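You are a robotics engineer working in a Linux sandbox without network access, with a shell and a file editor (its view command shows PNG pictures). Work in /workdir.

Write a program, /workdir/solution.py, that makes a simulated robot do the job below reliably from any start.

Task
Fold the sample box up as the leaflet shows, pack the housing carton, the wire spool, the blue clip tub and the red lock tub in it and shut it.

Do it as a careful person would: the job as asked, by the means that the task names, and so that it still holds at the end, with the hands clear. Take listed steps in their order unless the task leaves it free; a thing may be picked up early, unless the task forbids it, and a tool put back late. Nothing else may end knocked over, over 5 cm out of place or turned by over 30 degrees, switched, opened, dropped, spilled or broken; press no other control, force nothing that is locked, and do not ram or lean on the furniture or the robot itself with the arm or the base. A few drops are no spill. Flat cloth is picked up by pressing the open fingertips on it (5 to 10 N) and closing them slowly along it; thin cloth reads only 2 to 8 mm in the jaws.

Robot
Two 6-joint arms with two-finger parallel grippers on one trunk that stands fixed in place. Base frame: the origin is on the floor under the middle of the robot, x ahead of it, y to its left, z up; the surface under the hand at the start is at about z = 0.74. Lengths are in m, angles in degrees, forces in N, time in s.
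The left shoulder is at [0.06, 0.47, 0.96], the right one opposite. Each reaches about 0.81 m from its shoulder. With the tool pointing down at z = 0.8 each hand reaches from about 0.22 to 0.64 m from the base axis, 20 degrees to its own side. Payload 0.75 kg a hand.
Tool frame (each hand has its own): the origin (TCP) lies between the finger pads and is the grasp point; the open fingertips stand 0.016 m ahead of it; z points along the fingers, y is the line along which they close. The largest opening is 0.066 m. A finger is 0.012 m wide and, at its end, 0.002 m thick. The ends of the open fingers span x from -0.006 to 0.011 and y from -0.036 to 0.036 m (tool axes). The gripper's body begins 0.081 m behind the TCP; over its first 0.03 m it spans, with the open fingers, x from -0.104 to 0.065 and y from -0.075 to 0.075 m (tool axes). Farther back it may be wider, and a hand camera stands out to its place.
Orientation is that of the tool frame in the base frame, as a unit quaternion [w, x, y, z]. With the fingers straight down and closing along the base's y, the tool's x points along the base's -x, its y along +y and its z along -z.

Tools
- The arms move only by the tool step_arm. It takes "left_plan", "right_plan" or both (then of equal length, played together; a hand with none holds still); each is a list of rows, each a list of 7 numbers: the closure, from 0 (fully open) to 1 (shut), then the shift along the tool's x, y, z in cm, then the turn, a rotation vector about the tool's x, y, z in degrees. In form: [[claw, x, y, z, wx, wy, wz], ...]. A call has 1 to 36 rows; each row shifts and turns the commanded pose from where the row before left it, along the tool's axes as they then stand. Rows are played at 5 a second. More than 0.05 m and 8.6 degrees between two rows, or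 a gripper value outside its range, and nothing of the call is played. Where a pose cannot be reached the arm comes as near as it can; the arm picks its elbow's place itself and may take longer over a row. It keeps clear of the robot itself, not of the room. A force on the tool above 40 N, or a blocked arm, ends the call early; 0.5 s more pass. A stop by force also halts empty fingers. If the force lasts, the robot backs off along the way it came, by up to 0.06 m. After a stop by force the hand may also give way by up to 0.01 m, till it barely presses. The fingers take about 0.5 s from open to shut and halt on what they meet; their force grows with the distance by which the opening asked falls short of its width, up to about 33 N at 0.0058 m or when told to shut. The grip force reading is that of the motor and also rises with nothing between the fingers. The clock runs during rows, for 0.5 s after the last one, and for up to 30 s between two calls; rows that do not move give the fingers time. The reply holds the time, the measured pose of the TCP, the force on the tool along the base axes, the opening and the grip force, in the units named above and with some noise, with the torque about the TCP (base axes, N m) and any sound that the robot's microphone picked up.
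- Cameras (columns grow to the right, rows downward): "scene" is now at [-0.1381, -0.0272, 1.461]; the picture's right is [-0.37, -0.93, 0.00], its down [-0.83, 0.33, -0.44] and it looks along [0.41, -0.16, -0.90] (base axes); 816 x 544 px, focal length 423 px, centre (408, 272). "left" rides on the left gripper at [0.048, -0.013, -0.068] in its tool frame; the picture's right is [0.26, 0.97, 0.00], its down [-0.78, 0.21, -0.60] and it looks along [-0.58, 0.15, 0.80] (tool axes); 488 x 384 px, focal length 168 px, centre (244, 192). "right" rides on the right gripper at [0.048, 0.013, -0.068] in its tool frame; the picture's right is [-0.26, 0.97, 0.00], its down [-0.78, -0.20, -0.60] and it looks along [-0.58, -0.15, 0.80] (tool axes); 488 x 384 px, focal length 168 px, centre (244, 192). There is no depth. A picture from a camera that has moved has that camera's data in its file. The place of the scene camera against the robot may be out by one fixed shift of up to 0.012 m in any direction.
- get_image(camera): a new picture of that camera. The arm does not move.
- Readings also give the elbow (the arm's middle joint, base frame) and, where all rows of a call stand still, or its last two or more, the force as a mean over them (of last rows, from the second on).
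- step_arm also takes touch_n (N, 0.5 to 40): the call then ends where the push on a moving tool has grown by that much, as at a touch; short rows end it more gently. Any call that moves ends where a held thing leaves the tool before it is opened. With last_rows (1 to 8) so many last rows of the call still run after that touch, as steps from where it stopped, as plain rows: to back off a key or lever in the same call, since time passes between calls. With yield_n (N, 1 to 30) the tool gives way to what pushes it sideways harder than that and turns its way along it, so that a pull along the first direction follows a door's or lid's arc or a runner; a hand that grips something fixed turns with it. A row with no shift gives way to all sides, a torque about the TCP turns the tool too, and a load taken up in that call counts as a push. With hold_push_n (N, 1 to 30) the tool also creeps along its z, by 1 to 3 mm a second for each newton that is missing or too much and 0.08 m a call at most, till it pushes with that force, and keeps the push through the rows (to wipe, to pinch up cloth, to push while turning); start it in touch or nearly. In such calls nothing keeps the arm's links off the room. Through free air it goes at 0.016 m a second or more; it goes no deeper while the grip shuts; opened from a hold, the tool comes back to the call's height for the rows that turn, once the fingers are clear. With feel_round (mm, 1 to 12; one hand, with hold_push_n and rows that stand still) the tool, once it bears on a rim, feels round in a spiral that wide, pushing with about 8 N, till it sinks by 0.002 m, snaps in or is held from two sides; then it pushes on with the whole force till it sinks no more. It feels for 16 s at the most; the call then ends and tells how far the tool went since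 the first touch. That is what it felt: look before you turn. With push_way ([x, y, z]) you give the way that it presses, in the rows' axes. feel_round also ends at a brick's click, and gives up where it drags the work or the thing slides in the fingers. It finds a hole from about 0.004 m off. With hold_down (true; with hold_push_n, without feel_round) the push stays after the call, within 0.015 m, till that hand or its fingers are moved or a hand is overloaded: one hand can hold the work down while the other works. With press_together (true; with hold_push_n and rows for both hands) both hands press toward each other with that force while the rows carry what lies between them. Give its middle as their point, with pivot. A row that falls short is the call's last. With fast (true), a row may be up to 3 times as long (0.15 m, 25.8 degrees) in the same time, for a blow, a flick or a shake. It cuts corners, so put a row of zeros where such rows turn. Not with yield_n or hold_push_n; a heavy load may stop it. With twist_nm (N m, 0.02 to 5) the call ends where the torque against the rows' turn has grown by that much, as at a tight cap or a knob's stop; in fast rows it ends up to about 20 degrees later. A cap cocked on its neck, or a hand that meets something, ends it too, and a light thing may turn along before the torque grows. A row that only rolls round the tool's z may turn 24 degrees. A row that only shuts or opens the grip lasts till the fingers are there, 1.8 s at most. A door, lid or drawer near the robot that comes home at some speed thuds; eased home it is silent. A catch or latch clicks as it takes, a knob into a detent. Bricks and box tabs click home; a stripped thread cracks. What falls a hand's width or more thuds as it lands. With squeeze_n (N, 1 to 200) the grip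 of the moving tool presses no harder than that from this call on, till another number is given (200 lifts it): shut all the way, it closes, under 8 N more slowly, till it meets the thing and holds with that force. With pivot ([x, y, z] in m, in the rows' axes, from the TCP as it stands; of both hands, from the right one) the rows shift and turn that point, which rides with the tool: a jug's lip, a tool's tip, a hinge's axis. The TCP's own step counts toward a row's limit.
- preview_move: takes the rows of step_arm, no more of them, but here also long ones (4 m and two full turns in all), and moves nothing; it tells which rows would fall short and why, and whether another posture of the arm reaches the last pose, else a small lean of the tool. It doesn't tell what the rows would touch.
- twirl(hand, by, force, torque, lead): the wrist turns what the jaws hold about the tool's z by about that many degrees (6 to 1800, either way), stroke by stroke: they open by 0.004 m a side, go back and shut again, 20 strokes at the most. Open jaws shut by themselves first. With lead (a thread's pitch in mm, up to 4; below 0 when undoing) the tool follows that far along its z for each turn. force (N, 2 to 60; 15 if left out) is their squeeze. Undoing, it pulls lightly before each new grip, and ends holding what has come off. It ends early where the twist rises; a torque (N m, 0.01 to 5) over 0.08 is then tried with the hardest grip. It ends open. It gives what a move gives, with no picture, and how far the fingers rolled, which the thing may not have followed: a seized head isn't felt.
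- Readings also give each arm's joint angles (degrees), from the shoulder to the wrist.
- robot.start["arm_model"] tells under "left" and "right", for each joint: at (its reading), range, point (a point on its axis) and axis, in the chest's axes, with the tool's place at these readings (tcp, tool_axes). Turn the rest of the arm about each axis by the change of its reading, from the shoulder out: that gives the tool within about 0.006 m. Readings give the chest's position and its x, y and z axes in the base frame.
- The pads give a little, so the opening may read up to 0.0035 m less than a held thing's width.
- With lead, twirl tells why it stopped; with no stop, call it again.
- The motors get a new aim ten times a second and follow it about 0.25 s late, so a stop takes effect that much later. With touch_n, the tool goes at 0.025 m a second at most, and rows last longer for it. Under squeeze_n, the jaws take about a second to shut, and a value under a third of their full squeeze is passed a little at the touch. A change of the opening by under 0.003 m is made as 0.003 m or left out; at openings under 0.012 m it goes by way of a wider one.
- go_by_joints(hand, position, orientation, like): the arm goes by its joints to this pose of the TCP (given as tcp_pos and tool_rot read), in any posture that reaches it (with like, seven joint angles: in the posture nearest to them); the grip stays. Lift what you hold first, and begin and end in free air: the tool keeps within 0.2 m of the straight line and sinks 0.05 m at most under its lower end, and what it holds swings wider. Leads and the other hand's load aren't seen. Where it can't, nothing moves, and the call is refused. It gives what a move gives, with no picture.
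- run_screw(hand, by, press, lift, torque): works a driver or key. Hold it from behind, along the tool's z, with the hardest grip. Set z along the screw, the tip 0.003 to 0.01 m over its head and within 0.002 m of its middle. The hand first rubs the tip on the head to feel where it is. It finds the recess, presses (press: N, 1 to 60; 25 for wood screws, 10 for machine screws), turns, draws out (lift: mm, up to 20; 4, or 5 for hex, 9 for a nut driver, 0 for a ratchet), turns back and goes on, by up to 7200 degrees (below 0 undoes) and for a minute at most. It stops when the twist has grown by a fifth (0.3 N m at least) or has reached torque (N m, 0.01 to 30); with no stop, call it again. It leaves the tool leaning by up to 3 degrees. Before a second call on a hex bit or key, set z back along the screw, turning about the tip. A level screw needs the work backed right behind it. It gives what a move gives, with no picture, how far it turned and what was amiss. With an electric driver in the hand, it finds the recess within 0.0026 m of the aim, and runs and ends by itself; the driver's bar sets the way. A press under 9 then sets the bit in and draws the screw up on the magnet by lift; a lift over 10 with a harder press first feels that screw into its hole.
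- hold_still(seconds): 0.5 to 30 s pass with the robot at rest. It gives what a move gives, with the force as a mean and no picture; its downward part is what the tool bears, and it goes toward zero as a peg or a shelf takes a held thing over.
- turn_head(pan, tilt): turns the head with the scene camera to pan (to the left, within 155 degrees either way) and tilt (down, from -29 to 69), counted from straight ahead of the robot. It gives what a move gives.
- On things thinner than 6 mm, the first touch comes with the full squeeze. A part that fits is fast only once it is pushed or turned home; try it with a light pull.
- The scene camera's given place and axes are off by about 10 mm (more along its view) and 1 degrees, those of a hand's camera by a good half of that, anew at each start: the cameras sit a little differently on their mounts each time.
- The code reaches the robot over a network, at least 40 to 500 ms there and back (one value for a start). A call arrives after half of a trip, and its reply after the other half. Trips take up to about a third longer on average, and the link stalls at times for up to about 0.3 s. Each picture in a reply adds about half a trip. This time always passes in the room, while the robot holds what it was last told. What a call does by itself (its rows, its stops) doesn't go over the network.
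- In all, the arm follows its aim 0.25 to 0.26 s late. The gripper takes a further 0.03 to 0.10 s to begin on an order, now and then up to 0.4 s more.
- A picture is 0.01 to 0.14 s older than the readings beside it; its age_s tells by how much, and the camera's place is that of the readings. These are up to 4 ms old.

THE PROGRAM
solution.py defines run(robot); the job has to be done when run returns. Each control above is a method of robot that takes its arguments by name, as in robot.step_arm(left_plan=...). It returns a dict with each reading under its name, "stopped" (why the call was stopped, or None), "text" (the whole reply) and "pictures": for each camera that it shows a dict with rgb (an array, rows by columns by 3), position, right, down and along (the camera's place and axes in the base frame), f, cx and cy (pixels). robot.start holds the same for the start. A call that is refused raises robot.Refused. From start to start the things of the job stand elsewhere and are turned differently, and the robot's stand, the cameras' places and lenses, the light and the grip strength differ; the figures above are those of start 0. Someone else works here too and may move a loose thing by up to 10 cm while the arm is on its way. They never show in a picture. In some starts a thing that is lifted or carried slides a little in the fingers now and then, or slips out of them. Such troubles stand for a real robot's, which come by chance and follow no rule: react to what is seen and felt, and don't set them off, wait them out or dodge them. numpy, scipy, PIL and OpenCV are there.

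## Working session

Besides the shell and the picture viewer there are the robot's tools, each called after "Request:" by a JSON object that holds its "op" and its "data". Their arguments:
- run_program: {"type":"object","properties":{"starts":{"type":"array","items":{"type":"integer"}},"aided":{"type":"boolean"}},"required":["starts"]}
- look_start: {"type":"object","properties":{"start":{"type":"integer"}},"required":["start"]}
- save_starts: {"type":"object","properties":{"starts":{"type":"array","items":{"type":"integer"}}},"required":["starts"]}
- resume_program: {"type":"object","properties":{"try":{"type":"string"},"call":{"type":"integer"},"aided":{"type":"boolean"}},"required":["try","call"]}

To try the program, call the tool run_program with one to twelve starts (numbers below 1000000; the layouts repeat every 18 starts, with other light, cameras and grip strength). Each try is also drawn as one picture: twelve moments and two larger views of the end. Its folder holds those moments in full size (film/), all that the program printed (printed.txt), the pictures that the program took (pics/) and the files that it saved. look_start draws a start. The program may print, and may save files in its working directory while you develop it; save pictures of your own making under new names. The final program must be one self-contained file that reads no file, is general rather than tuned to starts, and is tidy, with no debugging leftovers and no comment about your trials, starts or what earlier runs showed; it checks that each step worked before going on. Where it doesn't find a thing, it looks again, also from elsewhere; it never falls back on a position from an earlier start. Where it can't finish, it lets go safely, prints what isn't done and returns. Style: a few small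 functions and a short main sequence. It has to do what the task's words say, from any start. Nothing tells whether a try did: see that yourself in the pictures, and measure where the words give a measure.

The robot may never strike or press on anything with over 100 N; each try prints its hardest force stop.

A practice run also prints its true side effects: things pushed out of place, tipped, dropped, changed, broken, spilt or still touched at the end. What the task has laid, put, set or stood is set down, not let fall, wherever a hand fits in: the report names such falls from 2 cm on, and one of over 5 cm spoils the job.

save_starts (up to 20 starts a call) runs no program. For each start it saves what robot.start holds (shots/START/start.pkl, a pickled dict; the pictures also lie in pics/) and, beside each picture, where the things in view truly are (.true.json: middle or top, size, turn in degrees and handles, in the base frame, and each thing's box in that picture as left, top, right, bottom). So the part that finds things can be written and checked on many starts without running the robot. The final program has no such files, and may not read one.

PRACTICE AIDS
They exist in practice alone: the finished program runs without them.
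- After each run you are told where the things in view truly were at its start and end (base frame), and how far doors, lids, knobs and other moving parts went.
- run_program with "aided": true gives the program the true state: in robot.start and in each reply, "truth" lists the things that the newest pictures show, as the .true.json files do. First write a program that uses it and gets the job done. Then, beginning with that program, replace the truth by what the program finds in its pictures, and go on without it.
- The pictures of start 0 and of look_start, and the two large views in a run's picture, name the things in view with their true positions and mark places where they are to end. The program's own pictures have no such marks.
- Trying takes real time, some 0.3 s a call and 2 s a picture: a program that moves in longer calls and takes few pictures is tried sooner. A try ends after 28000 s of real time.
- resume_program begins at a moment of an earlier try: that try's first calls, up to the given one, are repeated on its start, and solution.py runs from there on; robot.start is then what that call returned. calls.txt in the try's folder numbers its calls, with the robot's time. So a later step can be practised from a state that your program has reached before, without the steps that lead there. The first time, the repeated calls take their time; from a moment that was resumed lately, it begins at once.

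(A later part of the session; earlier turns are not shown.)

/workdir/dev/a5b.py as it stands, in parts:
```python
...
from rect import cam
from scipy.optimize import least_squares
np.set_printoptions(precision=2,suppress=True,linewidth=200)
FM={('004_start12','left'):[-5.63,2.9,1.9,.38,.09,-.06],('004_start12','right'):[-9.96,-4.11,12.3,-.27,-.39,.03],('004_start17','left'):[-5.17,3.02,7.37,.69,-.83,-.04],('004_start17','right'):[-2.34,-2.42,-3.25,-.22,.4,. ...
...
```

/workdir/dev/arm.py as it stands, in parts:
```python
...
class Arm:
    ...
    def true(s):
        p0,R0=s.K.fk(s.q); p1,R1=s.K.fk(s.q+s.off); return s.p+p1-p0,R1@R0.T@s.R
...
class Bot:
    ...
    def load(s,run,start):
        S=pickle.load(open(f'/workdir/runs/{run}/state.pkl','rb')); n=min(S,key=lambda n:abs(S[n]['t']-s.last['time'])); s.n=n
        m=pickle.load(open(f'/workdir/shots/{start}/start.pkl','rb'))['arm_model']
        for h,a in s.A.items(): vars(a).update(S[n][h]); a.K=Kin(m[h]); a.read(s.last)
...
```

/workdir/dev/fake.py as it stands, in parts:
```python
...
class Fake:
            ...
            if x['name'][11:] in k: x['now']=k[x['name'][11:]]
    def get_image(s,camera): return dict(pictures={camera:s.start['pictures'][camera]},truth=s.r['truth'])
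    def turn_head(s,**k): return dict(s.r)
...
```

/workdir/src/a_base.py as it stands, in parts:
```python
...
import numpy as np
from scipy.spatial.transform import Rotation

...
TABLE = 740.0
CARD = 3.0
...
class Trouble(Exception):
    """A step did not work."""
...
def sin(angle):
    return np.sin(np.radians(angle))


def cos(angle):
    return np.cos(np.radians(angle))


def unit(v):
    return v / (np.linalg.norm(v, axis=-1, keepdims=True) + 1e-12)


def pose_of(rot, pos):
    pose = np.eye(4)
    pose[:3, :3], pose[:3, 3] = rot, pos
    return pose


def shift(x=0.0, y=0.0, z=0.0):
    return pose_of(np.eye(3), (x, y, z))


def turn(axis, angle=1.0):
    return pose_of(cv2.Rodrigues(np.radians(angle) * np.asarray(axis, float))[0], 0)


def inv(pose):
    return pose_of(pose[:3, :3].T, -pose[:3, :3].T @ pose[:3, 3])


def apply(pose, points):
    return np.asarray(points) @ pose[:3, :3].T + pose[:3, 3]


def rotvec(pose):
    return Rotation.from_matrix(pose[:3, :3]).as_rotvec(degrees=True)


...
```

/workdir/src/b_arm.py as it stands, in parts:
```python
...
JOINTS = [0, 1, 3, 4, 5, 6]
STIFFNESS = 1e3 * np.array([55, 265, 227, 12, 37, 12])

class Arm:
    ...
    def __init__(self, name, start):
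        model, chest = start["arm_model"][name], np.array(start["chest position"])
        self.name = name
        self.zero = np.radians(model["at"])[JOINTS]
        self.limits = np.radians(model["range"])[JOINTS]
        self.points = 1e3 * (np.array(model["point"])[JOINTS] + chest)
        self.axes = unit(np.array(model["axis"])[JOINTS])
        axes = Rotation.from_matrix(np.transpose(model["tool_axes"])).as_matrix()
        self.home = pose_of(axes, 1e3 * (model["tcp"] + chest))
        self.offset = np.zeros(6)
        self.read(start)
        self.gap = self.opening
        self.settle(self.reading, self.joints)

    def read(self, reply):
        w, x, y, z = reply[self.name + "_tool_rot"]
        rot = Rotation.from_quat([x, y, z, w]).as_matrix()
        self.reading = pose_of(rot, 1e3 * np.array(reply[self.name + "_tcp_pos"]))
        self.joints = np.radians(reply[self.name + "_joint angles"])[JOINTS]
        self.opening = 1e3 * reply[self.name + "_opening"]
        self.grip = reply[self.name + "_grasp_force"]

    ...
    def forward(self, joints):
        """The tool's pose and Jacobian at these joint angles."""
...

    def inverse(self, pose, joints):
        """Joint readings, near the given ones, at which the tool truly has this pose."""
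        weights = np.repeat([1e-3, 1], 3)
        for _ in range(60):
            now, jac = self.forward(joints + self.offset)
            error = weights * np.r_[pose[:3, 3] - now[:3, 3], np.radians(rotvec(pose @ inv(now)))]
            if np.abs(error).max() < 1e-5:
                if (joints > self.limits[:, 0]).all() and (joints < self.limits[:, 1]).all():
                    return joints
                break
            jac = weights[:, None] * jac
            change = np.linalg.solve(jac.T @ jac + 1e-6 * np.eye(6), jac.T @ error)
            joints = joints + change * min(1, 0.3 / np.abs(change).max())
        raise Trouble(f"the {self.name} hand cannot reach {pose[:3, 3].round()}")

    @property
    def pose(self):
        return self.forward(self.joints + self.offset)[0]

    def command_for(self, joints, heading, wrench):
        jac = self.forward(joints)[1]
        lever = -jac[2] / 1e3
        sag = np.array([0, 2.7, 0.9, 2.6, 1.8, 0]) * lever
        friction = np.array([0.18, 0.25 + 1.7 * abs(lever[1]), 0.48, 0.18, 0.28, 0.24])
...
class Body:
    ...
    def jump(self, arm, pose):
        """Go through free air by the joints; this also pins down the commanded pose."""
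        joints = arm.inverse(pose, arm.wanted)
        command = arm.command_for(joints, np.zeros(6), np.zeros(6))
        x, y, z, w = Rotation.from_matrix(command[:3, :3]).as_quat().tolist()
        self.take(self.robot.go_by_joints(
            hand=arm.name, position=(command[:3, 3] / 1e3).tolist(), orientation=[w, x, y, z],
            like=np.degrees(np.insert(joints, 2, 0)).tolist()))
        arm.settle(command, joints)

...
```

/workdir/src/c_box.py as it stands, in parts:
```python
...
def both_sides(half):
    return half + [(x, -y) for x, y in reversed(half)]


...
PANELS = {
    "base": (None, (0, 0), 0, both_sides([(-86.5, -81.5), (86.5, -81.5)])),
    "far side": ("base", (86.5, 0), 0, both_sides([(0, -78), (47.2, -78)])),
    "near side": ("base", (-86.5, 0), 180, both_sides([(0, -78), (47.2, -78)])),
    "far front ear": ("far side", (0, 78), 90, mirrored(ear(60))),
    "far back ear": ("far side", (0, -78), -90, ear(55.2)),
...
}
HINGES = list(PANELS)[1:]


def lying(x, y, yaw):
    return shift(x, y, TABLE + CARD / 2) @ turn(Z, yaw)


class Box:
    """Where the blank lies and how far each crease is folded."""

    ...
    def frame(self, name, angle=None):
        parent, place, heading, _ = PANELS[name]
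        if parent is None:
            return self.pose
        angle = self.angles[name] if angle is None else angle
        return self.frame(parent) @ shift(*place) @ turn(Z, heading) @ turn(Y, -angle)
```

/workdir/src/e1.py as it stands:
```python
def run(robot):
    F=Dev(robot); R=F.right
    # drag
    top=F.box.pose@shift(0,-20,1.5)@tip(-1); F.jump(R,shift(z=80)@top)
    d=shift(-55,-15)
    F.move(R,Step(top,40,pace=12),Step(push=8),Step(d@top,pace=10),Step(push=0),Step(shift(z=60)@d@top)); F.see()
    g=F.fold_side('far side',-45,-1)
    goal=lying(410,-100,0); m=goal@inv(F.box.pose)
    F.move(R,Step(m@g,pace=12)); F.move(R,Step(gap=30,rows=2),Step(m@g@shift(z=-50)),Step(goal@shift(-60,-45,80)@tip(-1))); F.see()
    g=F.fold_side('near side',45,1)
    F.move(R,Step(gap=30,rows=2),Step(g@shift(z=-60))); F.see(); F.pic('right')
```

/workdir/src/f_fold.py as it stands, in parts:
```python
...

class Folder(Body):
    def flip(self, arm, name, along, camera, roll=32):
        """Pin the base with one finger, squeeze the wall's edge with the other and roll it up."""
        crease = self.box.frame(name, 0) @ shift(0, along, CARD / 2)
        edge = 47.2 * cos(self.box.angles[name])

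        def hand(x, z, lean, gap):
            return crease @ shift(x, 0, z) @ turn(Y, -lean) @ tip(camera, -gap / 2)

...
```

View /workdir/v/a.png

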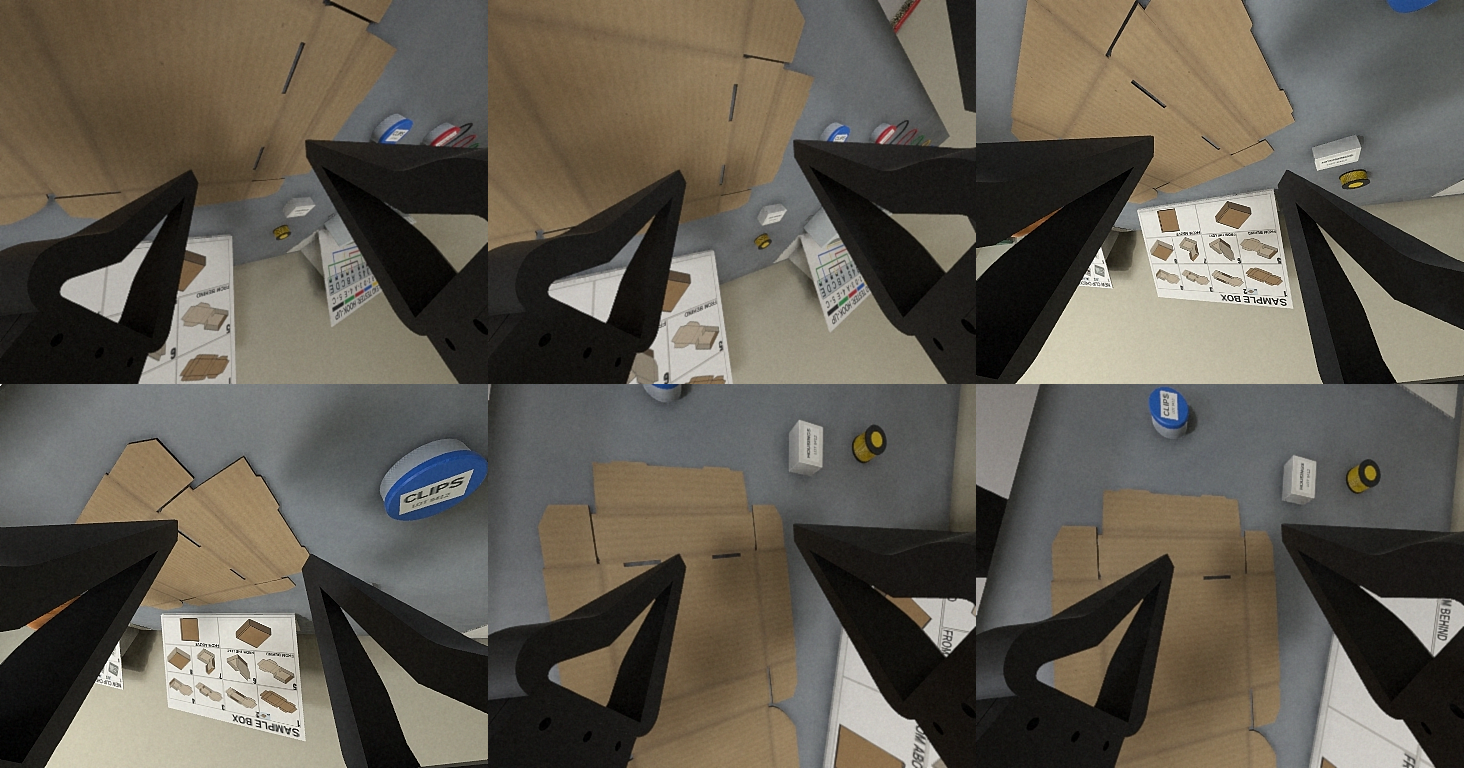

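```bash
cd /workdir/src; python3 - <<'E'
import re
s=open('b_arm.py').read()
s=s.replace('''        self.offset = np.zeros(6)
        self.read(start)
        self.gap = self.opening
''','''        self.shoulder = self.points[0]
        self.offset = np.zeros(6)
        self.read(start)
        self.given_mount = self.mount = inv(self.reading) @ camera_pose(start["pictures"][name])
        self.gap = self.opening
''')
s=s.replace('''        self.joints = np.radians(reply[self.name + "_joint angles"])[JOINTS]
''','''        self.joints = self.refine(np.radians(reply[self.name + "_joint angles"])[JOINTS],
                                  self.reading)
''')
a=s.index('    def inverse(self'); b=s.index('    @property')
s=s[:a]+'''    def refine(self, joints, pose, damping=1e-4):
        """One Newton step of the joints towards this pose."""
        weights = np.repeat([1e-3, 1], 3)
        now, jac = self.forward(joints)
        error = weights * np.r_[pose[:3, 3] - now[:3, 3], np.radians(rotvec(pose @ inv(now)))]
        jac = weights[:, None] * jac
        change = np.linalg.solve(jac.T @ jac + damping * np.eye(6), jac.T @ error)
        return joints + change / max(1, np.abs(change).max() / 0.3)

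    def inverse(self, pose, near=None):
        """Joint readings at which the tool truly has this pose."""
        joints = (ELBOW_UP if near is None else near) + self.offset
        for _ in range(60):
            joints, before = self.refine(joints, pose, 1e-6), joints
            if np.abs(joints - before).max() < 1e-4:
                break
        miss = np.linalg.norm(self.forward(joints)[0][:3, 3] - pose[:3, 3])
        joints = joints - self.offset
        if near is None:
            joints = (joints + np.pi) % (2 * np.pi) - np.pi
        if miss > 0.1 or (joints < self.limits[:, 0]).any() or (joints > self.limits[:, 1]).any():
            raise Trouble(f"the {self.name} hand cannot reach {pose[:3, 3].round()}")
        return joints

'''+s[b:]
s=s.replace("joints = arm.inverse(pose, arm.wanted)\n        command","joints = arm.inverse(pose)\n        command")
s=s.replace("STIFFNESS =","ELBOW_UP = np.radians([50, 25, 75, 0, 70, 0])\nSTIFFNESS =")
open('b_arm.py','w').write(s)
s=open('a_base.py').read()
s+='''

def camera_pose(picture):
    axes = Rotation.from_matrix(np.c_[picture["right"], picture["down"], picture["along"]])
    return pose_of(axes.as_matrix(), 1e3 * np.array(picture["position"]))


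def nudge(twist, pivot=(0, 0, 0)):
    """A small shift and turn (six numbers) about a pivot."""
    return shift(*twist[:3]) @ shift(*pivot) @ turn(twist[3:6]) @ inv(shift(*pivot))


def twist_of(change, pivot=(0, 0, 0)):
    return np.r_[apply(change, pivot) - pivot, rotvec(change)]
'''
s=s.replace("from scipy.spatial","from scipy.optimize import least_squares\nfrom scipy.spatial")
open('a_base.py','w').write(s)
s=open('c_box.py').read()
s+='''
    def frames(self):
        return np.array([self.frame(name) for name in PANELS])

    def nudged(self, change, pivot):
        angles = {name: self.angles[name] + step for name, step in zip(HINGES, change[6:])}
        return Box(nudge(change, pivot) @ self.pose, angles)

    def covers(self, eye, points):
        """For each panel and point: whether the panel lies between the eye and the point."""
        covered = []
        for frame, (*_, outline) in zip(self.frames(), PANELS.values()):
            start, ends = apply(inv(frame), eye), apply(inv(frame), points)
            share = (start[2] - np.sign(start[2]) * CARD / 2) / (start[2] - ends[:, 2] + 1e-9)
            hits = start + share[:, None] * (ends - start)
            covered.append((share > 0) & (share < 0.99) & inside(outline, hits))
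        return np.array(covered)

    def edges(self, eye):
        """The cut edges that can be seen from the eye."""
        points, outward, owner = CUT_EDGES
        frames = self.frames()
        rot, origin = frames[owner, :3, :3], frames[owner, :3, 3]
        points = np.einsum("nij,nj->ni", rot, points) + origin
        facing = (unit(eye - points) * rot[:, :, 2]).sum(1)
        normal = rot[:, :, 2] * np.sign(facing)[:, None]
        points = points + normal * CARD / 2
        outward = np.einsum("nij,nj->ni", rot, outward)
        seen = (np.abs(facing) > 0.15) & ~self.covers(eye, points).any(0)
        motion = np.cross(points[:, None] - frames[1:, :3, 3], frames[1:, :3, 1])
        motion *= np.radians(1) * CARRIED[owner][:, :, None]
        return Edges(*(v[seen] for v in (points, outward, np.cross(normal, outward), motion)))


def inside(outline, points):
    corners = np.array(outline, float)
    sides, rays = np.roll(corners, -1, 0) - corners, points[:, None, :2] - corners
    return (sides[:, 0] * rays[..., 1] > sides[:, 1] * rays[..., 0]).all(1)


def lineage(name):
    return [name] + lineage(PANELS[name][0]) if name else []


def dots(line, spacing):
    """Points along a line of corners, and the line's direction at each."""
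    line = np.array(line, float)
    points, along = [], []
    for a, b in zip(line, line[1:]):
        count = max(1, int(np.linalg.norm(b - a) / spacing))
        points += list(np.linspace(a, b, count + 2)[1:-1])
        along += [unit(b - a)] * count
    return np.array(points), np.array(along)


def cut_edges():
    """Points on the blank's cut edges, their outward directions and their panels' numbers."""
    flat, found = Box(np.eye(4)).frames(), []
    outlines = [outline for *_, outline in PANELS.values()]
    for number, name in enumerate(PANELS):
        for line in CUTS.get(name, [outlines[number]]):
            points, along = dots([(x, y, 0) for x, y in line + line[:1]], 4)
            outward = np.cross(along, Z)
            beyond = apply(flat[number], points + outward / 2)
            joined = np.any([inside(outline, apply(inv(frame), beyond)) for frame, outline
                             in zip(flat, outlines)], 0) & (name != "base")
            found.append((points[~joined], outward[~joined], np.full((~joined).sum(), number)))
    return [np.concatenate(part) for part in zip(*found)]


CUT_EDGES = cut_edges()
CARRIED = np.array([[hinge in lineage(name) for hinge in HINGES] for name in PANELS])
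'''
s=s.replace('''HINGES = list(PANELS)[1:]
''','''HINGES = list(PANELS)[1:]
SLOT = [(29.6, 72.6), (29.6, 76.4), (65.3, 76.4), (65.3, 72.6)]
CUTS = {
    "base": [SLOT, [(-x, y) for x, y in reversed(SLOT)]],
    "inner": [both_sides([(0, -82.8), (44.8, -82.8), (44.8, -64.3), (47.8, -64.3),
                          (47.8, -30.7), (44.8, -30.7)])],
}
Edges = namedtuple("Edges", "points outward along motion")
''')
open('c_box.py','w').write(s)
E
cat > d_see.py <<'E'


# ---------------------------------------------------------------- seeing

Fit = namedtuple("Fit", "model cover support")
Shot = namedtuple("Shot", "arm joints seen pivot weight stay")


def sample(image, pixels):
    return cv2.remap(image, *np.moveaxis(pixels, -1, 0).astype("f4"), cv2.INTER_LINEAR,
                     borderMode=cv2.BORDER_REPLICATE)


class Picture:
    """A picture, its camera's pose, and maps of where it shows card and robot."""

    def __init__(self, data, pose):
        self.pose, self.focal = pose, data["f"]
        self.centre = np.array([data["cx"], data["cy"]]) - 0.5
        self.rgb = cv2.GaussianBlur(data["rgb"].astype("f4"), (0, 0), 0.6)
        smooth = cv2.GaussianBlur(self.rgb, (0, 0), 1)
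        red, green, blue = smooth.transpose(2, 0, 1)
        total = smooth.sum(2) + 15
        warm, ruddy = (red - blue) / total, (red - green) / total
        card = (warm > 0.11) & (warm < 0.33) & (ruddy > 0.025) & (ruddy < 0.15) & (total > 130)
        black = ((smooth.max(2) < 62) & (red - blue < 20)).astype("u1")
        patch = np.ones((7, 7), "u1")
        self.robot = cv2.dilate(cv2.morphologyEx(black, cv2.MORPH_OPEN, patch), patch).astype("f4")
        self.card = card.astype("f4")
        self.tan = np.maximum(self.rgb[..., 0] - self.rgb[..., 2], 0) + 0.15 * self.rgb[..., 1]

    def project(self, points):
        local = apply(inv(self.pose), points)
        return self.focal * local[..., :2] / np.maximum(local[..., 2:], 1e-3) + self.centre

    def shows(self, pixels):
        return ((pixels > 2) & (pixels < 2 * self.centre - 2)).all(-1)

    def card_edge(self, lines):
        """How sharply card ends at each place along lines of pixels."""
        tan = sample(self.tan, lines)
        drop = tan[:, 4:-8] - tan[:, 8:-4]
        good = (sample(self.card, lines[:, :-12]) > 0.5) & (drop > 0.15 * (tan[:, 4:-8] + 10))
        return drop, good & (sample(self.robot, lines[:, 6:-6]) < 0.1)

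    def finger_edge(self, lines):
        light = sample(self.rgb.max(2), lines)
        rise = light[:, 8:-4] - light[:, 4:-8]
        return rise, (light[:, :-12].clip(62) == 62) & (rise > 15)

    def match(self, edges, detector, reach):
        """For the edge points in view: the way across each, and how far off the edge is seen."""
        pixels = self.project(edges.points)
        view = self.shows(pixels)
        if detector == self.card_edge and view.any():
            view[view] = sample(self.robot, pixels[view, None])[:, 0] < 0.1
        edges, pixels = Edges(*(v[view] for v in edges)), pixels[view]
        if not view.any():
            return edges, pixels, np.zeros(0)
        along = self.project(edges.points + 0.1 * edges.along) - pixels
        across = unit(np.c_[along[:, 1], -along[:, 0]])
        out = self.project(edges.points + 0.1 * edges.outward) - pixels
        across *= np.sign((across * out).sum(1))[:, None]
        steps = np.arange(-reach - 3, reach + 3.1, 0.5)
        lines = pixels[:, None] + steps[:, None] * across[:, None]
        strength, good = detector(lines)
        steps = steps[6:-6]
        score = strength * (good & self.shows(lines[:, 6:-6])) * np.exp(-0.75 * (steps / reach) ** 2)
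        rows, peak = np.arange(len(pixels)), score.argmax(1)
        best = peak.clip(1, len(steps) - 2)
        a, b, c = (strength[rows, best + k] for k in (-1, 0, 1))
        offset = steps[best] + 0.5 * np.clip(0.5 * (a - c) / np.minimum(a - 2 * b + c, -1e-6), -1, 1)
        offset += 0.4 * (detector == self.card_edge)
        return edges, across, np.where((peak == best) & (score[rows, peak] > 0), offset, np.nan)

    def fit(self, model, spread, pivot, detector, reaches=(16, 10, 6, 4, 3, 2)):
        """Shift, turn and bend a model, within its spread, till its edges lie on those seen."""
        eye, prior = self.pose[:3, 3], np.diag(np.maximum(spread, 1e-3) ** -2.0)
        total = np.zeros(len(spread))
        for reach in reaches:
            edges, across, offset = self.match(model.edges(eye), detector, reach)
            found, offset = np.isfinite(offset), np.nan_to_num(offset)
            local = apply(inv(self.pose), edges.points)
            slope = np.c_[across, -(across * local[:, :2]).sum(1) / local[:, 2]]
            slope = (slope * self.focal / local[:, 2:]) @ self.pose[:3, :3].T
            jac = np.c_[slope, np.radians(np.cross(edges.points - pivot, slope)),
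                        np.einsum("nki,ni->nk", edges.motion, slope)]
            change = np.zeros(len(spread))
            for scale in np.maximum(0.5, 0.5 * reach * 0.8 ** np.arange(8)):
                error = offset - jac @ change
                weight = found / (1 + (error / scale) ** 2) ** 2 / max(scale, 1.5) ** 2
                information = jac.T @ (jac * weight[:, None]) + prior
                change = np.linalg.solve(information, jac.T @ (weight * offset) - prior @ total)
            model, total = model.nudged(change, pivot), total + change
        near = found & (np.abs(offset - jac @ change) < 1)
        return Fit(model, np.linalg.inv(information), near.sum() / (len(near) + 20))

    def top_view(self, image, height, cell):
        """An image's values on a level grid over the table; rows run along x, columns along y."""
        x, y = np.mgrid[AREA[0]:AREA[1]:cell, AREA[2]:AREA[3]:cell]
        pixels = self.project(np.dstack([x, y, np.full(x.shape, height)]))
        return sample(image, pixels)


AREA = (100, 800, -800, 600)


class Fingers:
    """The outline of the open fingertips, as the hand's camera sees it."""

    OUTLINE = [(15.8, 41, -14), (8.6, 32.9, 15.8), (-1.8, 33.1, 16), (-7.5, 33.1, -14)]

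    def __init__(self, pose):
        self.pose = pose

    def nudged(self, change, pivot):
        return Fingers(nudge(change, pivot) @ self.pose)

    def edges(self, eye):
        points, along = (np.r_[v, v * (1, -1, 1)] for v in dots(self.OUTLINE, 2))
        middle = np.c_[np.full(len(points), 4), 35 * np.sign(points[:, 1]), np.zeros(len(points))]
        rot = self.pose[:3, :3]
        return Edges(apply(self.pose, points), unit(points - middle) @ rot.T, along @ rot.T,
                     np.zeros((len(points), 0, 3)))


def find_blank(picture, cell=4):
    """The pose of the flat blank in a picture of the whole table."""
    shown = picture.top_view((2 * picture.card - 1) * (1 - picture.robot), TABLE + CARD, cell)
    half = 90
    shown = np.pad(shown, half)
    best = (0, None)
    for yaw in range(-180, 180, 3):
        stamp = np.zeros((2 * half + 1, 2 * half + 1), "f4")
        for frame, (*_, outline) in zip(Box(turn(Z, yaw)).frames(), PANELS.values()):
            corners = apply(frame, [(x, y, 0) for x, y in outline])[:, 1::-1] / cell + half
            cv2.fillConvexPoly(stamp, corners.round().astype("i4"), 1)
        _, score, _, (column, row) = cv2.minMaxLoc(cv2.matchTemplate(shown, stamp, cv2.TM_CCORR))
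        if score / stamp.sum() > best[0]:
            best = score / stamp.sum(), lying(AREA[0] + cell * row, AREA[2] + cell * column, yaw)
    if best[0] < 0.5:
        raise Trouble("the flat box is not to be seen")
    return best[1]


def calibrate(arms, shots, stays, fingers):
    """Find the joint offsets and camera mounts that explain the shots of the lying box.

    stays: the box's rough pose for each time that it lay still; returns the true ones.
    """
    spread = np.r_[[2, 2, 2, 3, 3, 6, 6, 6, 6, 0.7, 0.7, 0.7] * 2, [15, 15, 3] * len(stays)]

    def unpack(x):
        offsets = {arm: np.radians(x[12 * i:12 * i + 6]) for i, arm in enumerate(arms)}
        mounts = {arm: arm.given_mount @ nudge(x[12 * i + 6:12 * i + 12])
                  for i, arm in enumerate(arms)}
        boxes = [stay @ shift(dx, dy) @ turn(Z, yaw)
                 for stay, (dx, dy, yaw) in zip(stays, x[24:].reshape(-1, 3))]
        return offsets, mounts, boxes

    def errors(x):
        offsets, mounts, boxes = unpack(x)
        parts = [x / spread]
        for shot in shots + fingers:
            eye = mounts[shot.arm]
            if shot.stay is not None:
                tool = shot.arm.forward(shot.joints + offsets[shot.arm])[0]
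                eye = inv(boxes[shot.stay]) @ tool @ eye
            parts.append(shot.weight @ twist_of(inv(shot.seen) @ eye, shot.pivot))
        return np.concatenate(parts)

    offsets, mounts, boxes = unpack(least_squares(errors, 0 * spread, loss="soft_l1", f_scale=3).x)
    for arm in arms:
        arm.offset, arm.mount = offsets[arm], mounts[arm]
        arm.aim = arm.forward(arm.wanted + arm.offset)[0]
    return boxes


def shot_of(arm, joints, picture, fit, pivot, slack, stay):
    """What a fit tells about the camera's pose against the model, in the camera's axes."""
    rot = np.kron(np.eye(2), picture.pose[:3, :3])
    cover = rot.T @ fit.cover[:6, :6] @ rot + np.diag(np.repeat(slack, 3) ** 2)
    return Shot(arm, joints, inv(fit.model.pose) @ picture.pose, apply(inv(picture.pose), pivot),
                np.linalg.inv(np.linalg.cholesky(cover)), stay)
E
cat > e_look.py <<'E'


# ---------------------------------------------------------------- looking about

# Views for calibration: target on the blank, lean away from and across the arm, roll, distance.
VIEWS = [(0, 30, 15, 0, 0, 170), (-60, 60, 25, 20, 100, 120), (50, 70, 5, -25, -110, 120),
         (-50, -90, 0, -20, 40, 110), (40, 110, 35, 0, -50, 100), (30, -70, 10, 15, 150, 110)]


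def pointing(way, camera):
    """Tool axes with the fingers along one direction and the camera towards another."""
    way = unit(np.asarray(way, float))
    side = unit(np.cross(way, camera))
    return pose_of(np.c_[np.cross(side, way), side, way], 0)


class Looker(Body):
    def __init__(self, robot, start):
        super().__init__(robot, start)
        self.shots, self.stays, self.fingers, self.brightest = [], [], {}, {}

    def park(self, arm):
        side = np.sign(arm.shoulder[1])
        self.jump(arm, shift(230, 420 * side, 1060) @ pointing(-Z, -X))

    def picture(self, arm):
        data = self.robot.get_image(camera=arm.name)["pictures"][arm.name]
        arm.joints = arm.refine(arm.joints, camera_pose(data) @ inv(arm.given_mount))
        return Picture(data, arm.pose @ arm.mount)

    def overview(self):
        data = self.robot.get_image(camera="scene")["pictures"]["scene"]
        return Picture(data, camera_pose(data))

    def view(self, arm, target, away, across, roll, distance):
        """A pose from which the hand's camera sees the target, as far as the arm reaches."""
        out = unit((target - arm.shoulder) * (1, 1, 0))
        way = unit(out * sin(away) + np.cross(Z, out) * sin(across) - Z * cos(away))
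        place = target - way * distance
        beyond = np.linalg.norm((place - 150 * way - arm.shoulder)[:2]) - 520
        if beyond > 0:
            place = place - beyond * out + Z * min(beyond / 3, 60)
            way = unit(way + 0.6 * min(beyond / 150, 1) * out)
        return shift(*place) @ pointing(way, -out) @ turn(Z, roll)

    def survey(self, arm, views):
        """Look at the lying box from several postures and calibrate the arms by it."""
        for x, y, *view in views:
            try:
                self.jump(arm, self.view(arm, apply(self.box.pose, (x, y, 0)), *view))
            except (Trouble, self.robot.Refused):
                continue
            picture, pivot = self.picture(arm), arm.pose[:3, 3]
            known = sum(shot.arm is arm for shot in self.shots) > 2
            spread = np.r_[np.repeat([4, 1.5] if known else [12, 4], 3),
                           [0.2 + 3 * (self.box.angles[name] > 5) for name in HINGES]]
            reaches = (16, 10, 6, 4, 3, 2) if known else (36, 24, 24, 16, 10, 6, 4, 3, 2)
            fit = picture.fit(self.box, spread, pivot, picture.card_edge, reaches)
            self.note_fit(arm, picture, fit)
            self.brightest[arm] = np.maximum(self.brightest.get(arm, 0), picture.rgb)
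            if fit.support > 0.4:
                self.shots.append(shot_of(arm, arm.joints, picture, fit, pivot, (0.5, 0.17),
                                          len(self.stays) - 1))
                self.adjust()
        picture.rgb, picture.pose = self.brightest[arm], arm.mount
        fit = picture.fit(Fingers(np.eye(4)), np.repeat([4, 0.7], 3), np.zeros(3),
                          picture.finger_edge)
        self.note_fit(arm, picture, fit)
        self.fingers[arm] = shot_of(arm, None, picture, fit, np.zeros(3), (0.2, 0.1), None)
        self.adjust()

    def adjust(self):
        self.stays = calibrate([self.left, self.right], self.shots, self.stays,
                               list(self.fingers.values()))
        self.box = Box(self.stays[-1], self.box.angles)

    def note_fit(self, *a):
        pass
E
cat > mk.sh <<'E'
#!/bin/bash
cd /workdir/src; cat a_base.py b_arm.py c_box.py d_see.py e_look.py f_fold.py > lib.py; cat lib.py dev.py "$@" > ../solution.py; python3 -m py_compile ../solution.py
E
sed -i 's/class Folder(Body)/class Folder(Looker)/' f_fold.py; ./mk.sh e1.py
cat > t1.py <<'E'
from lib import *
import pickle,json,time
np.set_printoptions(suppress=True,precision=2,linewidth=200)
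for n in range(18):
    st=pickle.load(open(f'/workdir/shots/{n}/start.pkl','rb')); d=st['pictures']['scene']; p=Picture(d,camera_pose(d)); t=time.time()
    tr=json.load(open(f'/workdir/shots/{n}/pics/000_scene.true.json')); tr=tr if isinstance(tr,list) else tr['things']; b=[x for x in tr if x['name']=='sample box'][0]
    try: B=find_blank(p)
    except Trouble as e: print(n,e); continue
    f=p.fit(Box(B),np.r_[6,6,8,1,1,3,[0]*14],B[:3,3],p.card_edge,(6,4,3,2,2))
    print(n,b['centre'],(b['yaw']+360)%360-180,B[:2,3],rotvec(B)[2].round(),f.model.pose[:3,3],rotvec(f.model.pose),round(f.support,2),round(time.time()-t,1))
E
python3 t1.py
```

```text
0 [0.339, -0.216, 0.741] 13.0 [ 344. -224.] 12.0 [ 340.09 -223.25  747.45] [ 0.02 -0.97 12.87] 0.81 0.4
1 [0.337, -0.103, 0.741] 8.0 [340. -96.] 9.0 [338.46 -94.04 752.82] [ 0.24 -0.29  8.72] 0.75 0.4
2 [0.5, -0.327, 0.741] -41.0 [ 536. -332.] -42.0 [ 521.36 -321.9   760.26] [ -0.18  -1.11 -40.26] 0.81 0.4
3 [0.35, -0.116, 0.741] 22.0 [ 368. -128.] 21.0 [ 361.68 -125.68  750.9 ] [-0.18 -0.65 21.74] 0.78 0.4
4 [0.421, -0.126, 0.741] -21.0 [ 432. -136.] -21.0 [ 416.85 -129.06  766.96] [ -0.06  -0.34 -21.91] 0.85 0.4
5 [0.419, -0.222, 0.741] -15.0 [ 424. -228.] -15.0 [ 417.49 -226.91  748.9 ] [ -0.17  -0.07 -14.46] 0.82 0.4
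6 [0.395, -0.155, 0.741] 27.0 [ 392. -156.] 30.0 [ 398.88 -156.02  741.16] [ 0.08  0.32 26.96] 0.85 0.4
7 [0.517, -0.185, 0.741] 0.0 [ 528. -208.] 0.0 [ 524.06 -204.75  747.06] [-0.44  0.13 -0.65] 0.81 0.4
8 the flat box is not to be seen
9 the flat box is not to be seen
10 [0.303, -0.068, 0.741] 21.0 [308. -52.] 21.0 [308.61 -53.39 747.42] [ 0.66 -0.93 21.01] 0.87 0.4
11 [0.38, -0.273, 0.741] -31.0 [ 384. -292.] -30.0 [ 373.85 -285.44  757.28] [ -1.13  -0.51 -30.4 ] 0.77 0.4
12 [0.366, -0.006, 0.741] 1.0 [364.  -8.] 0.0 [358.61  -6.31 750.08] [-0.09 -0.2   1.15] 0.87 0.4
13 [0.341, -0.224, 0.741] -18.0 [ 352. -244.] -18.0 [ 342.5  -236.42  759.82] [ -0.81  -0.96 -19.62] 0.78 0.4
14 [0.377, -0.211, 0.741] -35.0 [ 356. -208.] -36.0 [ 359.94 -205.34  742.19] [ -0.12   0.92 -34.3 ] 0.79 0.4
15 [0.397, -0.085, 0.741] -26.0 [392. -76.] -27.0 [399.72 -75.87 739.58] [ -0.13  -0.2  -26.34] 0.84 0.5
16 [0.439, -0.238, 0.741] 1.0 [ 444. -236.] 0.0 [ 444.61 -239.65  737.34] [-0.25 -0.34  1.45] 0.81 0.5
17 [0.405, -0.088, 0.741] 13.0 [412. -76.] 15.0 [402.21 -74.58 760.52] [-0.31 -0.79 13.66] 0.86 0.5
```

```bash
cd /workdir/src; python3 - <<'E'
from lib import *
import pickle
ims=[]
for n in (8,9):
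    d=pickle.load(open(f'/workdir/shots/{n}/start.pkl','rb'))['pictures']['scene']; p=Picture(d,camera_pose(d))
    im=d['rgb'][...,::-1].copy(); m=im.copy(); m[p.card>0]=(0,255,0); m[p.robot>0]=(255,0,0); ims.append(np.hstack([im,m]))
cv2.imwrite('../v/a.png',cv2.resize(np.vstack(ims),None,fx=.7,fy=.7,interpolation=cv2.INTER_AREA))
# card colour stats over starts
for n in range(18):
    d=pickle.load(open(f'/workdir/shots/{n}/start.pkl','rb'))['pictures']['scene']; p=Picture(d,camera_pose(d))
    import json
    tr=json.load(open(f'/workdir/shots/{n}/pics/000_scene.true.json')); tr=tr if isinstance(tr,list) else tr['things']; b=[x for x in tr if x['name']=='sample box'][0]
    B=lying(b['centre'][0]*1e3,b['centre'][1]*1e3,b['yaw']+180)
    def med(pts):
        c=sample(p.rgb,p.project(apply(B,pts))[None])[0]; c=c[c.max(1)>45]; c=np.median(c,0); t=c.sum()+15; return c.round(),round((c[0]-c[2])/t,2),round((c[0]-c[1])/t,3)
    print(n,*med([(x,y,0) for x in range(-60,61,20) for y in range(-240,100,20)]),'|',*med([(x,y,0) for x in (-160,160) for y in range(-300,200,20)]))
E
```

```text
0 [181. 146. 109.] 0.16 0.078 | [125. 121. 120.] 0.01 0.01
1 [138. 113.  81.] 0.16 0.074 | [99. 99. 96.] 0.01 -0.001
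2 [178. 148. 109.] 0.15 0.067 | [145. 137. 106.] 0.1 0.02
3 [149. 123.  92.] 0.15 0.07 | [112. 112. 113.] -0.0 0.0
4 [129.  99.  67.] 0.2 0.097 | [124. 117. 111.] 0.03 0.019
5 [161. 144. 108.] 0.12 0.041 | [125. 134. 138.] -0.03 -0.021
6 [163. 138. 105.] 0.14 0.06 | [128. 131. 135.] -0.02 -0.006
7 [150. 130. 101.] 0.12 0.05 | [124. 132. 139.] -0.04 -0.018
8 [124. 111.  84.] 0.12 0.039 | [118. 131. 139.] -0.05 -0.031
9 [156. 137. 112.] 0.1 0.044 | [ 98. 104. 115.] -0.05 -0.018
10 [137. 112.  78.] 0.17 0.073 | [88. 88. 81.] 0.03 0.001
11 [123. 100.  71.] 0.17 0.074 | [96. 96. 94.] 0.01 -0.001
12 [133. 112.  80.] 0.16 0.061 | [57. 58. 57.] -0.0 -0.005
13 [99. 79. 57.] 0.17 0.081 | [98. 91. 85.] 0.05 0.025
14 [135. 114.  84.] 0.15 0.062 | [104. 108. 107.] -0.01 -0.01
15 [124. 102.  73.] 0.16 0.069 | [122. 125. 124.] -0.01 -0.008
16 [145. 124.  88.] 0.15 0.058 | [110. 114. 111.] -0.0 -0.01
17 [121. 101.  76.] 0.14 0.062 | [102. 105. 107.] -0.01 -0.009
```

View /workdir/v/a.png

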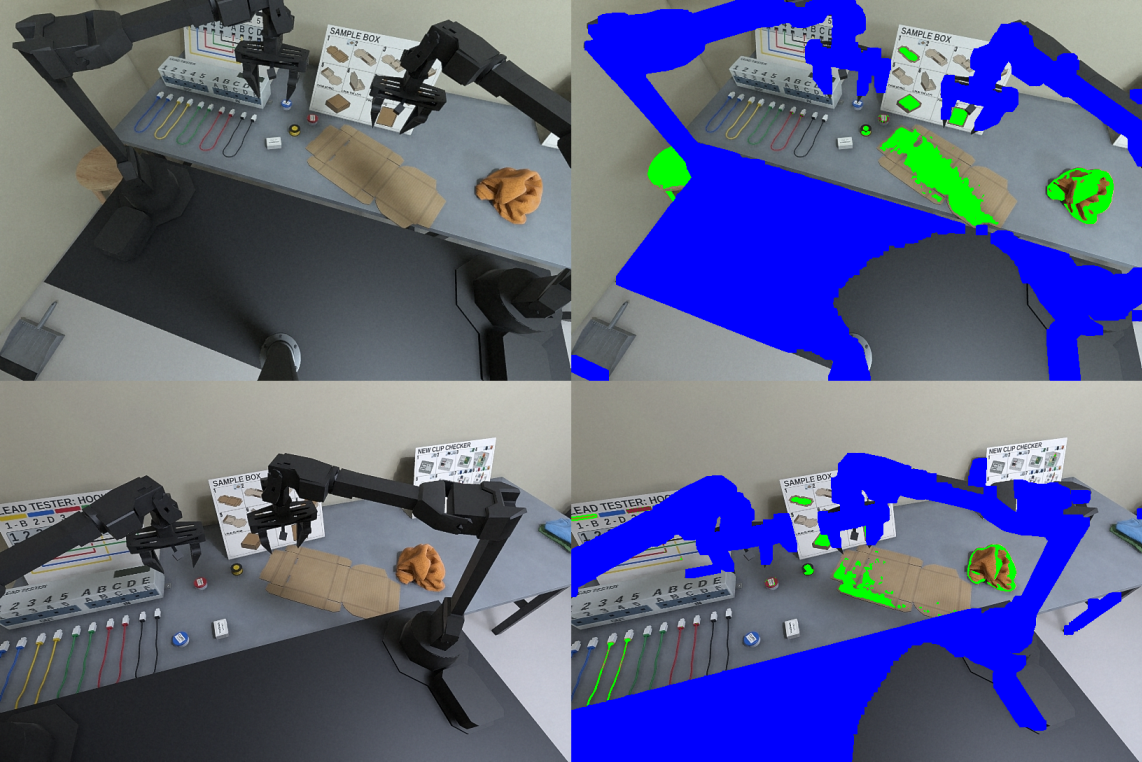

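```bash
cd /workdir/src; python3 - <<'E'
s=open('d_see.py').read()
s=s.replace('def __init__(self, data, pose):\n        self.pose, self.focal','def __init__(self, data, pose, gains=1.0):\n        self.pose, self.focal')
s=s.replace('data["rgb"].astype("f4"), (0, 0), 0.6)','(data["rgb"] * gains).astype("f4"), (0, 0), 0.6)')
s=s.replace("(warm > 0.11) & (warm < 0.33) & (ruddy > 0.025) & (ruddy < 0.15) & (total > 130)","(warm > 0.09) & (warm < 0.32) & (ruddy > 0.03) & (ruddy < 0.15) & (total > 110)")
s=s.replace("        return sample(image, pixels)\n","        return sample(image, pixels), self.shows(pixels)\n")
s=s.replace('''class Fingers:''','''def colour_gains(data):
    """Gains that make the table a middle grey in this camera."""
    picture = Picture(data, camera_pose(data))
    pixels = picture.project(np.mgrid[280:500:5, -600:450:5, TABLE:TABLE + 1].reshape(3, -1).T)
    colours = sample(picture.rgb, pixels[None, picture.shows(pixels)])[0]
    colours = colours[colours.sum(1) > 0.55 * np.percentile(colours.sum(1), 80)]
    colours = colours[np.argsort(colours[:, 0] / (colours[:, 2] + 1))]
    return 115 / np.median(colours[len(colours) // 20:len(colours) * 2 // 5], 0)


class Fingers:''')
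a=s.index('def find_blank'); b=s.index('def calibrate')
s=s[:a]+'''def find_blank(picture, near=None, cell=4, half=90):
    """The rough pose of the flat blank, anywhere or near a given one."""
    shown, view = picture.top_view((2 * picture.card - 1) * (1 - picture.robot), TABLE + CARD, cell)
    shown, best = np.pad(shown * view, half), (0, None)
    x, y = np.mgrid[AREA[0]:AREA[1]:cell, AREA[2]:AREA[3]:cell]
    allowed = True if near is None else np.hypot(x - near[0, 3], y - near[1, 3]) < 70
    for yaw in np.arange(-180, 180, 3) if near is None else rotvec(near)[2] + np.arange(-12, 13, 2):
        stamp = np.zeros((2 * half + 1, 2 * half + 1), "f4")
        for frame, (*_, outline) in zip(Box(turn(Z, yaw)).frames(), PANELS.values()):
            corners = apply(frame, [(u, v, 0) for u, v in outline])[:, 1::-1] / cell + half
            cv2.fillConvexPoly(stamp, corners.round().astype("i4"), 1)
        score = allowed * cv2.matchTemplate(shown, stamp, cv2.TM_CCORR) / stamp.sum()
        if score.max() > best[0]:
            best = score.max(), lying(x.flat[score.argmax()], y.flat[score.argmax()], yaw)
    if best[0] < (0.5 if near is None else 0.1):
        raise Trouble("the flat box is not to be seen")
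    return best[1]


'''+s[b:]
open('d_see.py','w').write(s)
s=open('e_look.py').read()
s=s.replace("[], [], {}, {}\n","[], [], {}, {}\n        self.gains = {name: colour_gains(data) for name, data in start[\"pictures\"].items()}\n")
s=s.replace("Picture(data, arm.pose @ arm.mount)","Picture(data, arm.pose @ arm.mount, self.gains[arm.name])")
s=s.replace("return Picture(data, camera_pose(data))","return Picture(data, camera_pose(data), self.gains[\"scene\"])")
s=s.replace('''            reaches = (16, 10, 6, 4, 3, 2) if known else (36, 24, 24, 16, 10, 6, 4, 3, 2)
            fit = picture.fit(self.box, spread, pivot, picture.card_edge, reaches)
''','''            guesses = [self.box] if known else [self.box, Box(find_blank(picture, self.box.pose))]
            fit = max((picture.fit(guess, spread, pivot, picture.card_edge, (24, 16, 10, 6, 4, 3, 2))
                       for guess in guesses), key=lambda fit: fit.support)
''')
open('e_look.py','w').write(s)
E
./mk.sh e1.py; cat > t1.py <<'E'
from lib import *
import pickle,json,time
np.set_printoptions(suppress=True,precision=2,linewidth=200)
for n in range(18):
    st=pickle.load(open(f'/workdir/shots/{n}/start.pkl','rb'))
    tr=json.load(open(f'/workdir/shots/{n}/pics/000_scene.true.json')); tr=tr if isinstance(tr,list) else tr['things']; b=[x for x in tr if x['name']=='sample box'][0]
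    T=lying(b['centre'][0]*1e3,b['centre'][1]*1e3,b['yaw']+180); o=[]
    for c in ('scene','left','right'):
        d=st['pictures'][c]; g=colour_gains(d); p=Picture(d,camera_pose(d),g)
        try: B=find_blank(p,None if c=='scene' else T)
        except Trouble as e: o.append(f'{g} --'); continue
        f=p.fit(Box(B),np.r_[12,12,12,4,4,4,[0]*14],B[:3,3] if c=='scene' else p.pose[:3,3],p.card_edge,(6,4,3,2,2) if c=='scene' else (24,16,10,6,4,3,2))
        px=p.project(apply(f.model.pose,[(x,y,0) for x in range(-60,61,20) for y in range(-240,100,20)])); k=sample(p.rgb,px[None,p.shows(px)])[0]; k=k[k.max(1)>45]; k=np.median(k,0); t=k.sum()+15
        o.append(f'{g} {t:.0f} {(k[0]-k[2])/t:.2f} {(k[0]-k[1])/t:.3f} s{f.support:.2f}')
    print(n,' | '.join(o))
E
python3 t1.py
```

```text
0 [0.9  0.93 0.92] 416 0.15 0.065 s0.87 | [0.9  0.88 0.85] 370 0.16 0.070 s0.85 | [1.06 1.05 1.02] 385 0.16 0.072 s0.78
1 [0.99 0.97 0.97] 338 0.17 0.081 s0.77 | [0.94 0.93 0.95] 313 0.17 0.077 s0.81 | [1.   1.01 1.02] 317 0.17 0.080 s0.86
2 [0.95 0.95 0.95] 427 0.15 0.069 s0.81 | [0.93 0.91 0.91] 426 0.15 0.068 s0.57 | [1.08 1.06 1.07] 454 0.15 0.070 s0.89
3 [0.92 0.92 0.9 ] 345 0.16 0.075 s0.80 | [0.81 0.81 0.79] -- | [0.72 0.75 0.76] 314 0.15 0.065 s0.91
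4 [0.99 1.04 1.09] 332 0.17 0.078 s0.84 | [0.76 0.76 0.79] 313 0.16 0.074 s0.78 | [1.11 1.13 1.19] 314 0.17 0.080 s0.87
5 [0.98 0.91 0.89] 398 0.15 0.068 s0.84 | [0.66 0.64 0.65] 261 0.16 0.077 s0.73 | [0.81 0.78 0.82] 369 0.14 0.064 s0.90
6 [0.89 0.86 0.83] 360 0.16 0.071 s0.86 | [0.92 0.9  0.85] 308 0.17 0.077 s0.84 | [1.35 1.35 1.29] 333 0.18 0.083 s0.88
7 [1.03 0.97 0.91] 389 0.16 0.074 s0.82 | [0.83 0.87 0.88] 369 0.16 0.068 s0.87 | [1.07 1.03 1.01] 365 0.16 0.078 s0.78
8 [1.   0.9  0.85] 311 0.17 0.079 s0.85 | [0.87 0.86 0.83] 299 0.17 0.079 s0.83 | [1.04 0.99 0.94] 303 0.17 0.078 s0.84
9 [1.12 1.04 0.94] 435 0.16 0.072 s0.83 | [0.89 0.86 0.83] 390 0.15 0.070 s0.32 | [0.97 0.9  0.84] 411 0.15 0.070 s0.83
10 [1.07 1.05 1.11] 360 0.17 0.077 s0.87 | [1.1  1.16 1.25] 374 0.17 0.075 s0.67 | [0.87 0.88 0.93] 312 0.16 0.074 s0.93
11 [1.26 1.24 1.28] 407 0.17 0.078 s0.78 | [0.94 0.88 0.89] 326 0.17 0.075 s0.74 | [1.21 1.17 1.18] 375 0.17 0.080 s0.84
12 [0.97 0.92 0.93] 324 0.17 0.078 s0.89 | [1.03 0.98 0.97] -- | [0.76 0.78 0.92] --
13 [1.37 1.38 1.39] 370 0.17 0.077 s0.80 | [1.04 1.07 1.12] 244 0.18 0.084 s0.67 | [1.01 1.   1.02] 373 0.16 0.079 s0.73
14 [1.08 1.03 1.02] 343 0.17 0.079 s0.80 | [0.96 0.94 0.93] 306 0.17 0.080 s0.77 | [1.03 1.02 1.05] 340 0.17 0.081 s0.75
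15 [0.94 0.92 0.92] 293 0.17 0.081 s0.84 | [0.75 0.73 0.73] 298 0.17 0.075 s0.75 | [0.9  0.89 0.91] 292 0.17 0.078 s0.77
16 [1.16 1.11 1.14] 421 0.16 0.074 s0.82 | [0.86 0.83 0.86] 405 0.15 0.067 s0.85 | [1.1  1.06 1.07] 411 0.16 0.075 s0.86
17 [1.14 1.1  1.08] 343 0.16 0.075 s0.88 | [0.9  0.86 0.85] 286 0.17 0.076 s0.83 | [1.26 1.22 1.2 ] 319 0.17 0.078 s0.90
```

```bash
cd /workdir/src; python3 - <<'E'
s=open('d_see.py').read()
a=s.index('    colours = colours[colours.sum(1) > 0.55'); b=s.index('class Fingers')
s=s[:a]+'''    light = np.percentile(colours.sum(1), 80)
    colours = colours[colours.sum(1) > 0.35 * light]
    colours = colours[np.argsort(colours[:, 0] / (colours[:, 2] + 1))]
    grey = colours[len(colours) // 16:len(colours) // 4].mean(0)
    return grey.mean() / grey * (1.01, 1, 0.99) ** np.full(3, -1) * 370 / light


'''+s[b:]
s=s.replace("grey.mean() / grey * (1.01, 1, 0.99) ** np.full(3, -1) * 370 / light","grey.mean() / grey * 370 / light")
open('d_see.py','w').write(s)
E
./mk.sh e1.py; python3 t1.py | cut -c1-150
```

```text
0 [0.77 0.79 0.78] 357 0.15 0.066 s0.86 | [0.88 0.86 0.82] 362 0.16 0.071 s0.85 | [0.94 0.93 0.9 ] 343 0.16 0.072 s0.77
1 [0.89 0.88 0.88] 308 0.17 0.080 s0.76 | [0.94 0.93 0.95] 314 0.17 0.079 s0.81 | [0.94 0.95 0.96] 300 0.17 0.079 s0.86
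2 [0.87 0.86 0.86] 390 0.15 0.069 s0.81 | [0.93 0.91 0.9 ] 422 0.15 0.069 s0.56 | [0.88 0.87 0.87] 376 0.15 0.070 s0.88
3 [0.86 0.86 0.84] 321 0.16 0.074 s0.80 | [0.84 0.84 0.82] -- | [0.7  0.73 0.74] 307 0.16 0.069 s0.91
4 [0.92 0.97 1.01] 310 0.17 0.078 s0.84 | [0.77 0.77 0.8 ] 316 0.17 0.074 s0.78 | [1.06 1.08 1.13] 300 0.17 0.080 s0.87
5 [0.89 0.82 0.8 ] 362 0.15 0.068 s0.84 | [0.7  0.67 0.68] 273 0.16 0.077 s0.72 | [0.79 0.76 0.78] 358 0.15 0.067 s0.90
6 [0.83 0.81 0.78] 338 0.16 0.070 s0.86 | [0.94 0.91 0.86] 313 0.17 0.078 s0.84 | [1.28 1.28 1.22] 316 0.18 0.082 s0.88
7 [1.   0.95 0.89] 380 0.16 0.074 s0.82 | [0.88 0.92 0.93] 387 0.16 0.067 s0.87 | [1.05 1.01 0.98] 358 0.16 0.078 s0.77
8 [0.96 0.86 0.81] 299 0.17 0.079 s0.85 | [0.89 0.89 0.85] 306 0.17 0.077 s0.83 | [1.01 0.96 0.91] 293 0.17 0.079 s0.84
9 [0.99 0.92 0.83] 387 0.16 0.072 s0.83 | [0.86 0.83 0.79] 374 0.15 0.071 s0.32 | [0.91 0.84 0.79] 388 0.15 0.069 s0.83
10 [1.   0.99 1.03] 338 0.17 0.077 s0.87 | [1.11 1.17 1.27] 379 0.17 0.076 s0.66 | [0.91 0.91 0.96] 323 0.16 0.077 s0.93
11 [1.13 1.12 1.14] 368 0.17 0.079 s0.77 | [0.98 0.92 0.92] 339 0.17 0.075 s0.74 | [1.16 1.12 1.13] 361 0.17 0.081 s0.84
12 [0.92 0.88 0.88] 310 0.17 0.078 s0.89 | [1.07 1.02 1.  ] -- | [0.92 0.88 0.88] 325 0.16 0.071 s0.88
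13 [1.24 1.25 1.25] 337 0.17 0.077 s0.79 | [1.06 1.08 1.14] 247 0.18 0.083 s0.68 | [0.91 0.9  0.92] 336 0.16 0.079 s0.73
14 [1.01 0.97 0.96] 324 0.17 0.079 s0.80 | [0.98 0.96 0.95] 313 0.17 0.080 s0.77 | [0.95 0.95 0.96] 316 0.17 0.080 s0.75
15 [0.94 0.92 0.92] 293 0.17 0.080 s0.84 | [0.78 0.75 0.75] 307 0.17 0.074 s0.75 | [0.91 0.9  0.91] 293 0.17 0.078 s0.77
16 [1.04 1.   1.02] 380 0.16 0.073 s0.82 | [0.84 0.82 0.85] 398 0.15 0.067 s0.86 | [0.98 0.95 0.95] 368 0.16 0.074 s0.86
17 [1.1  1.06 1.04] 331 0.16 0.075 s0.88 | [0.94 0.9  0.89] 299 0.17 0.077 s0.83 | [1.24 1.2  1.18] 315 0.17 0.078 s0.90
```

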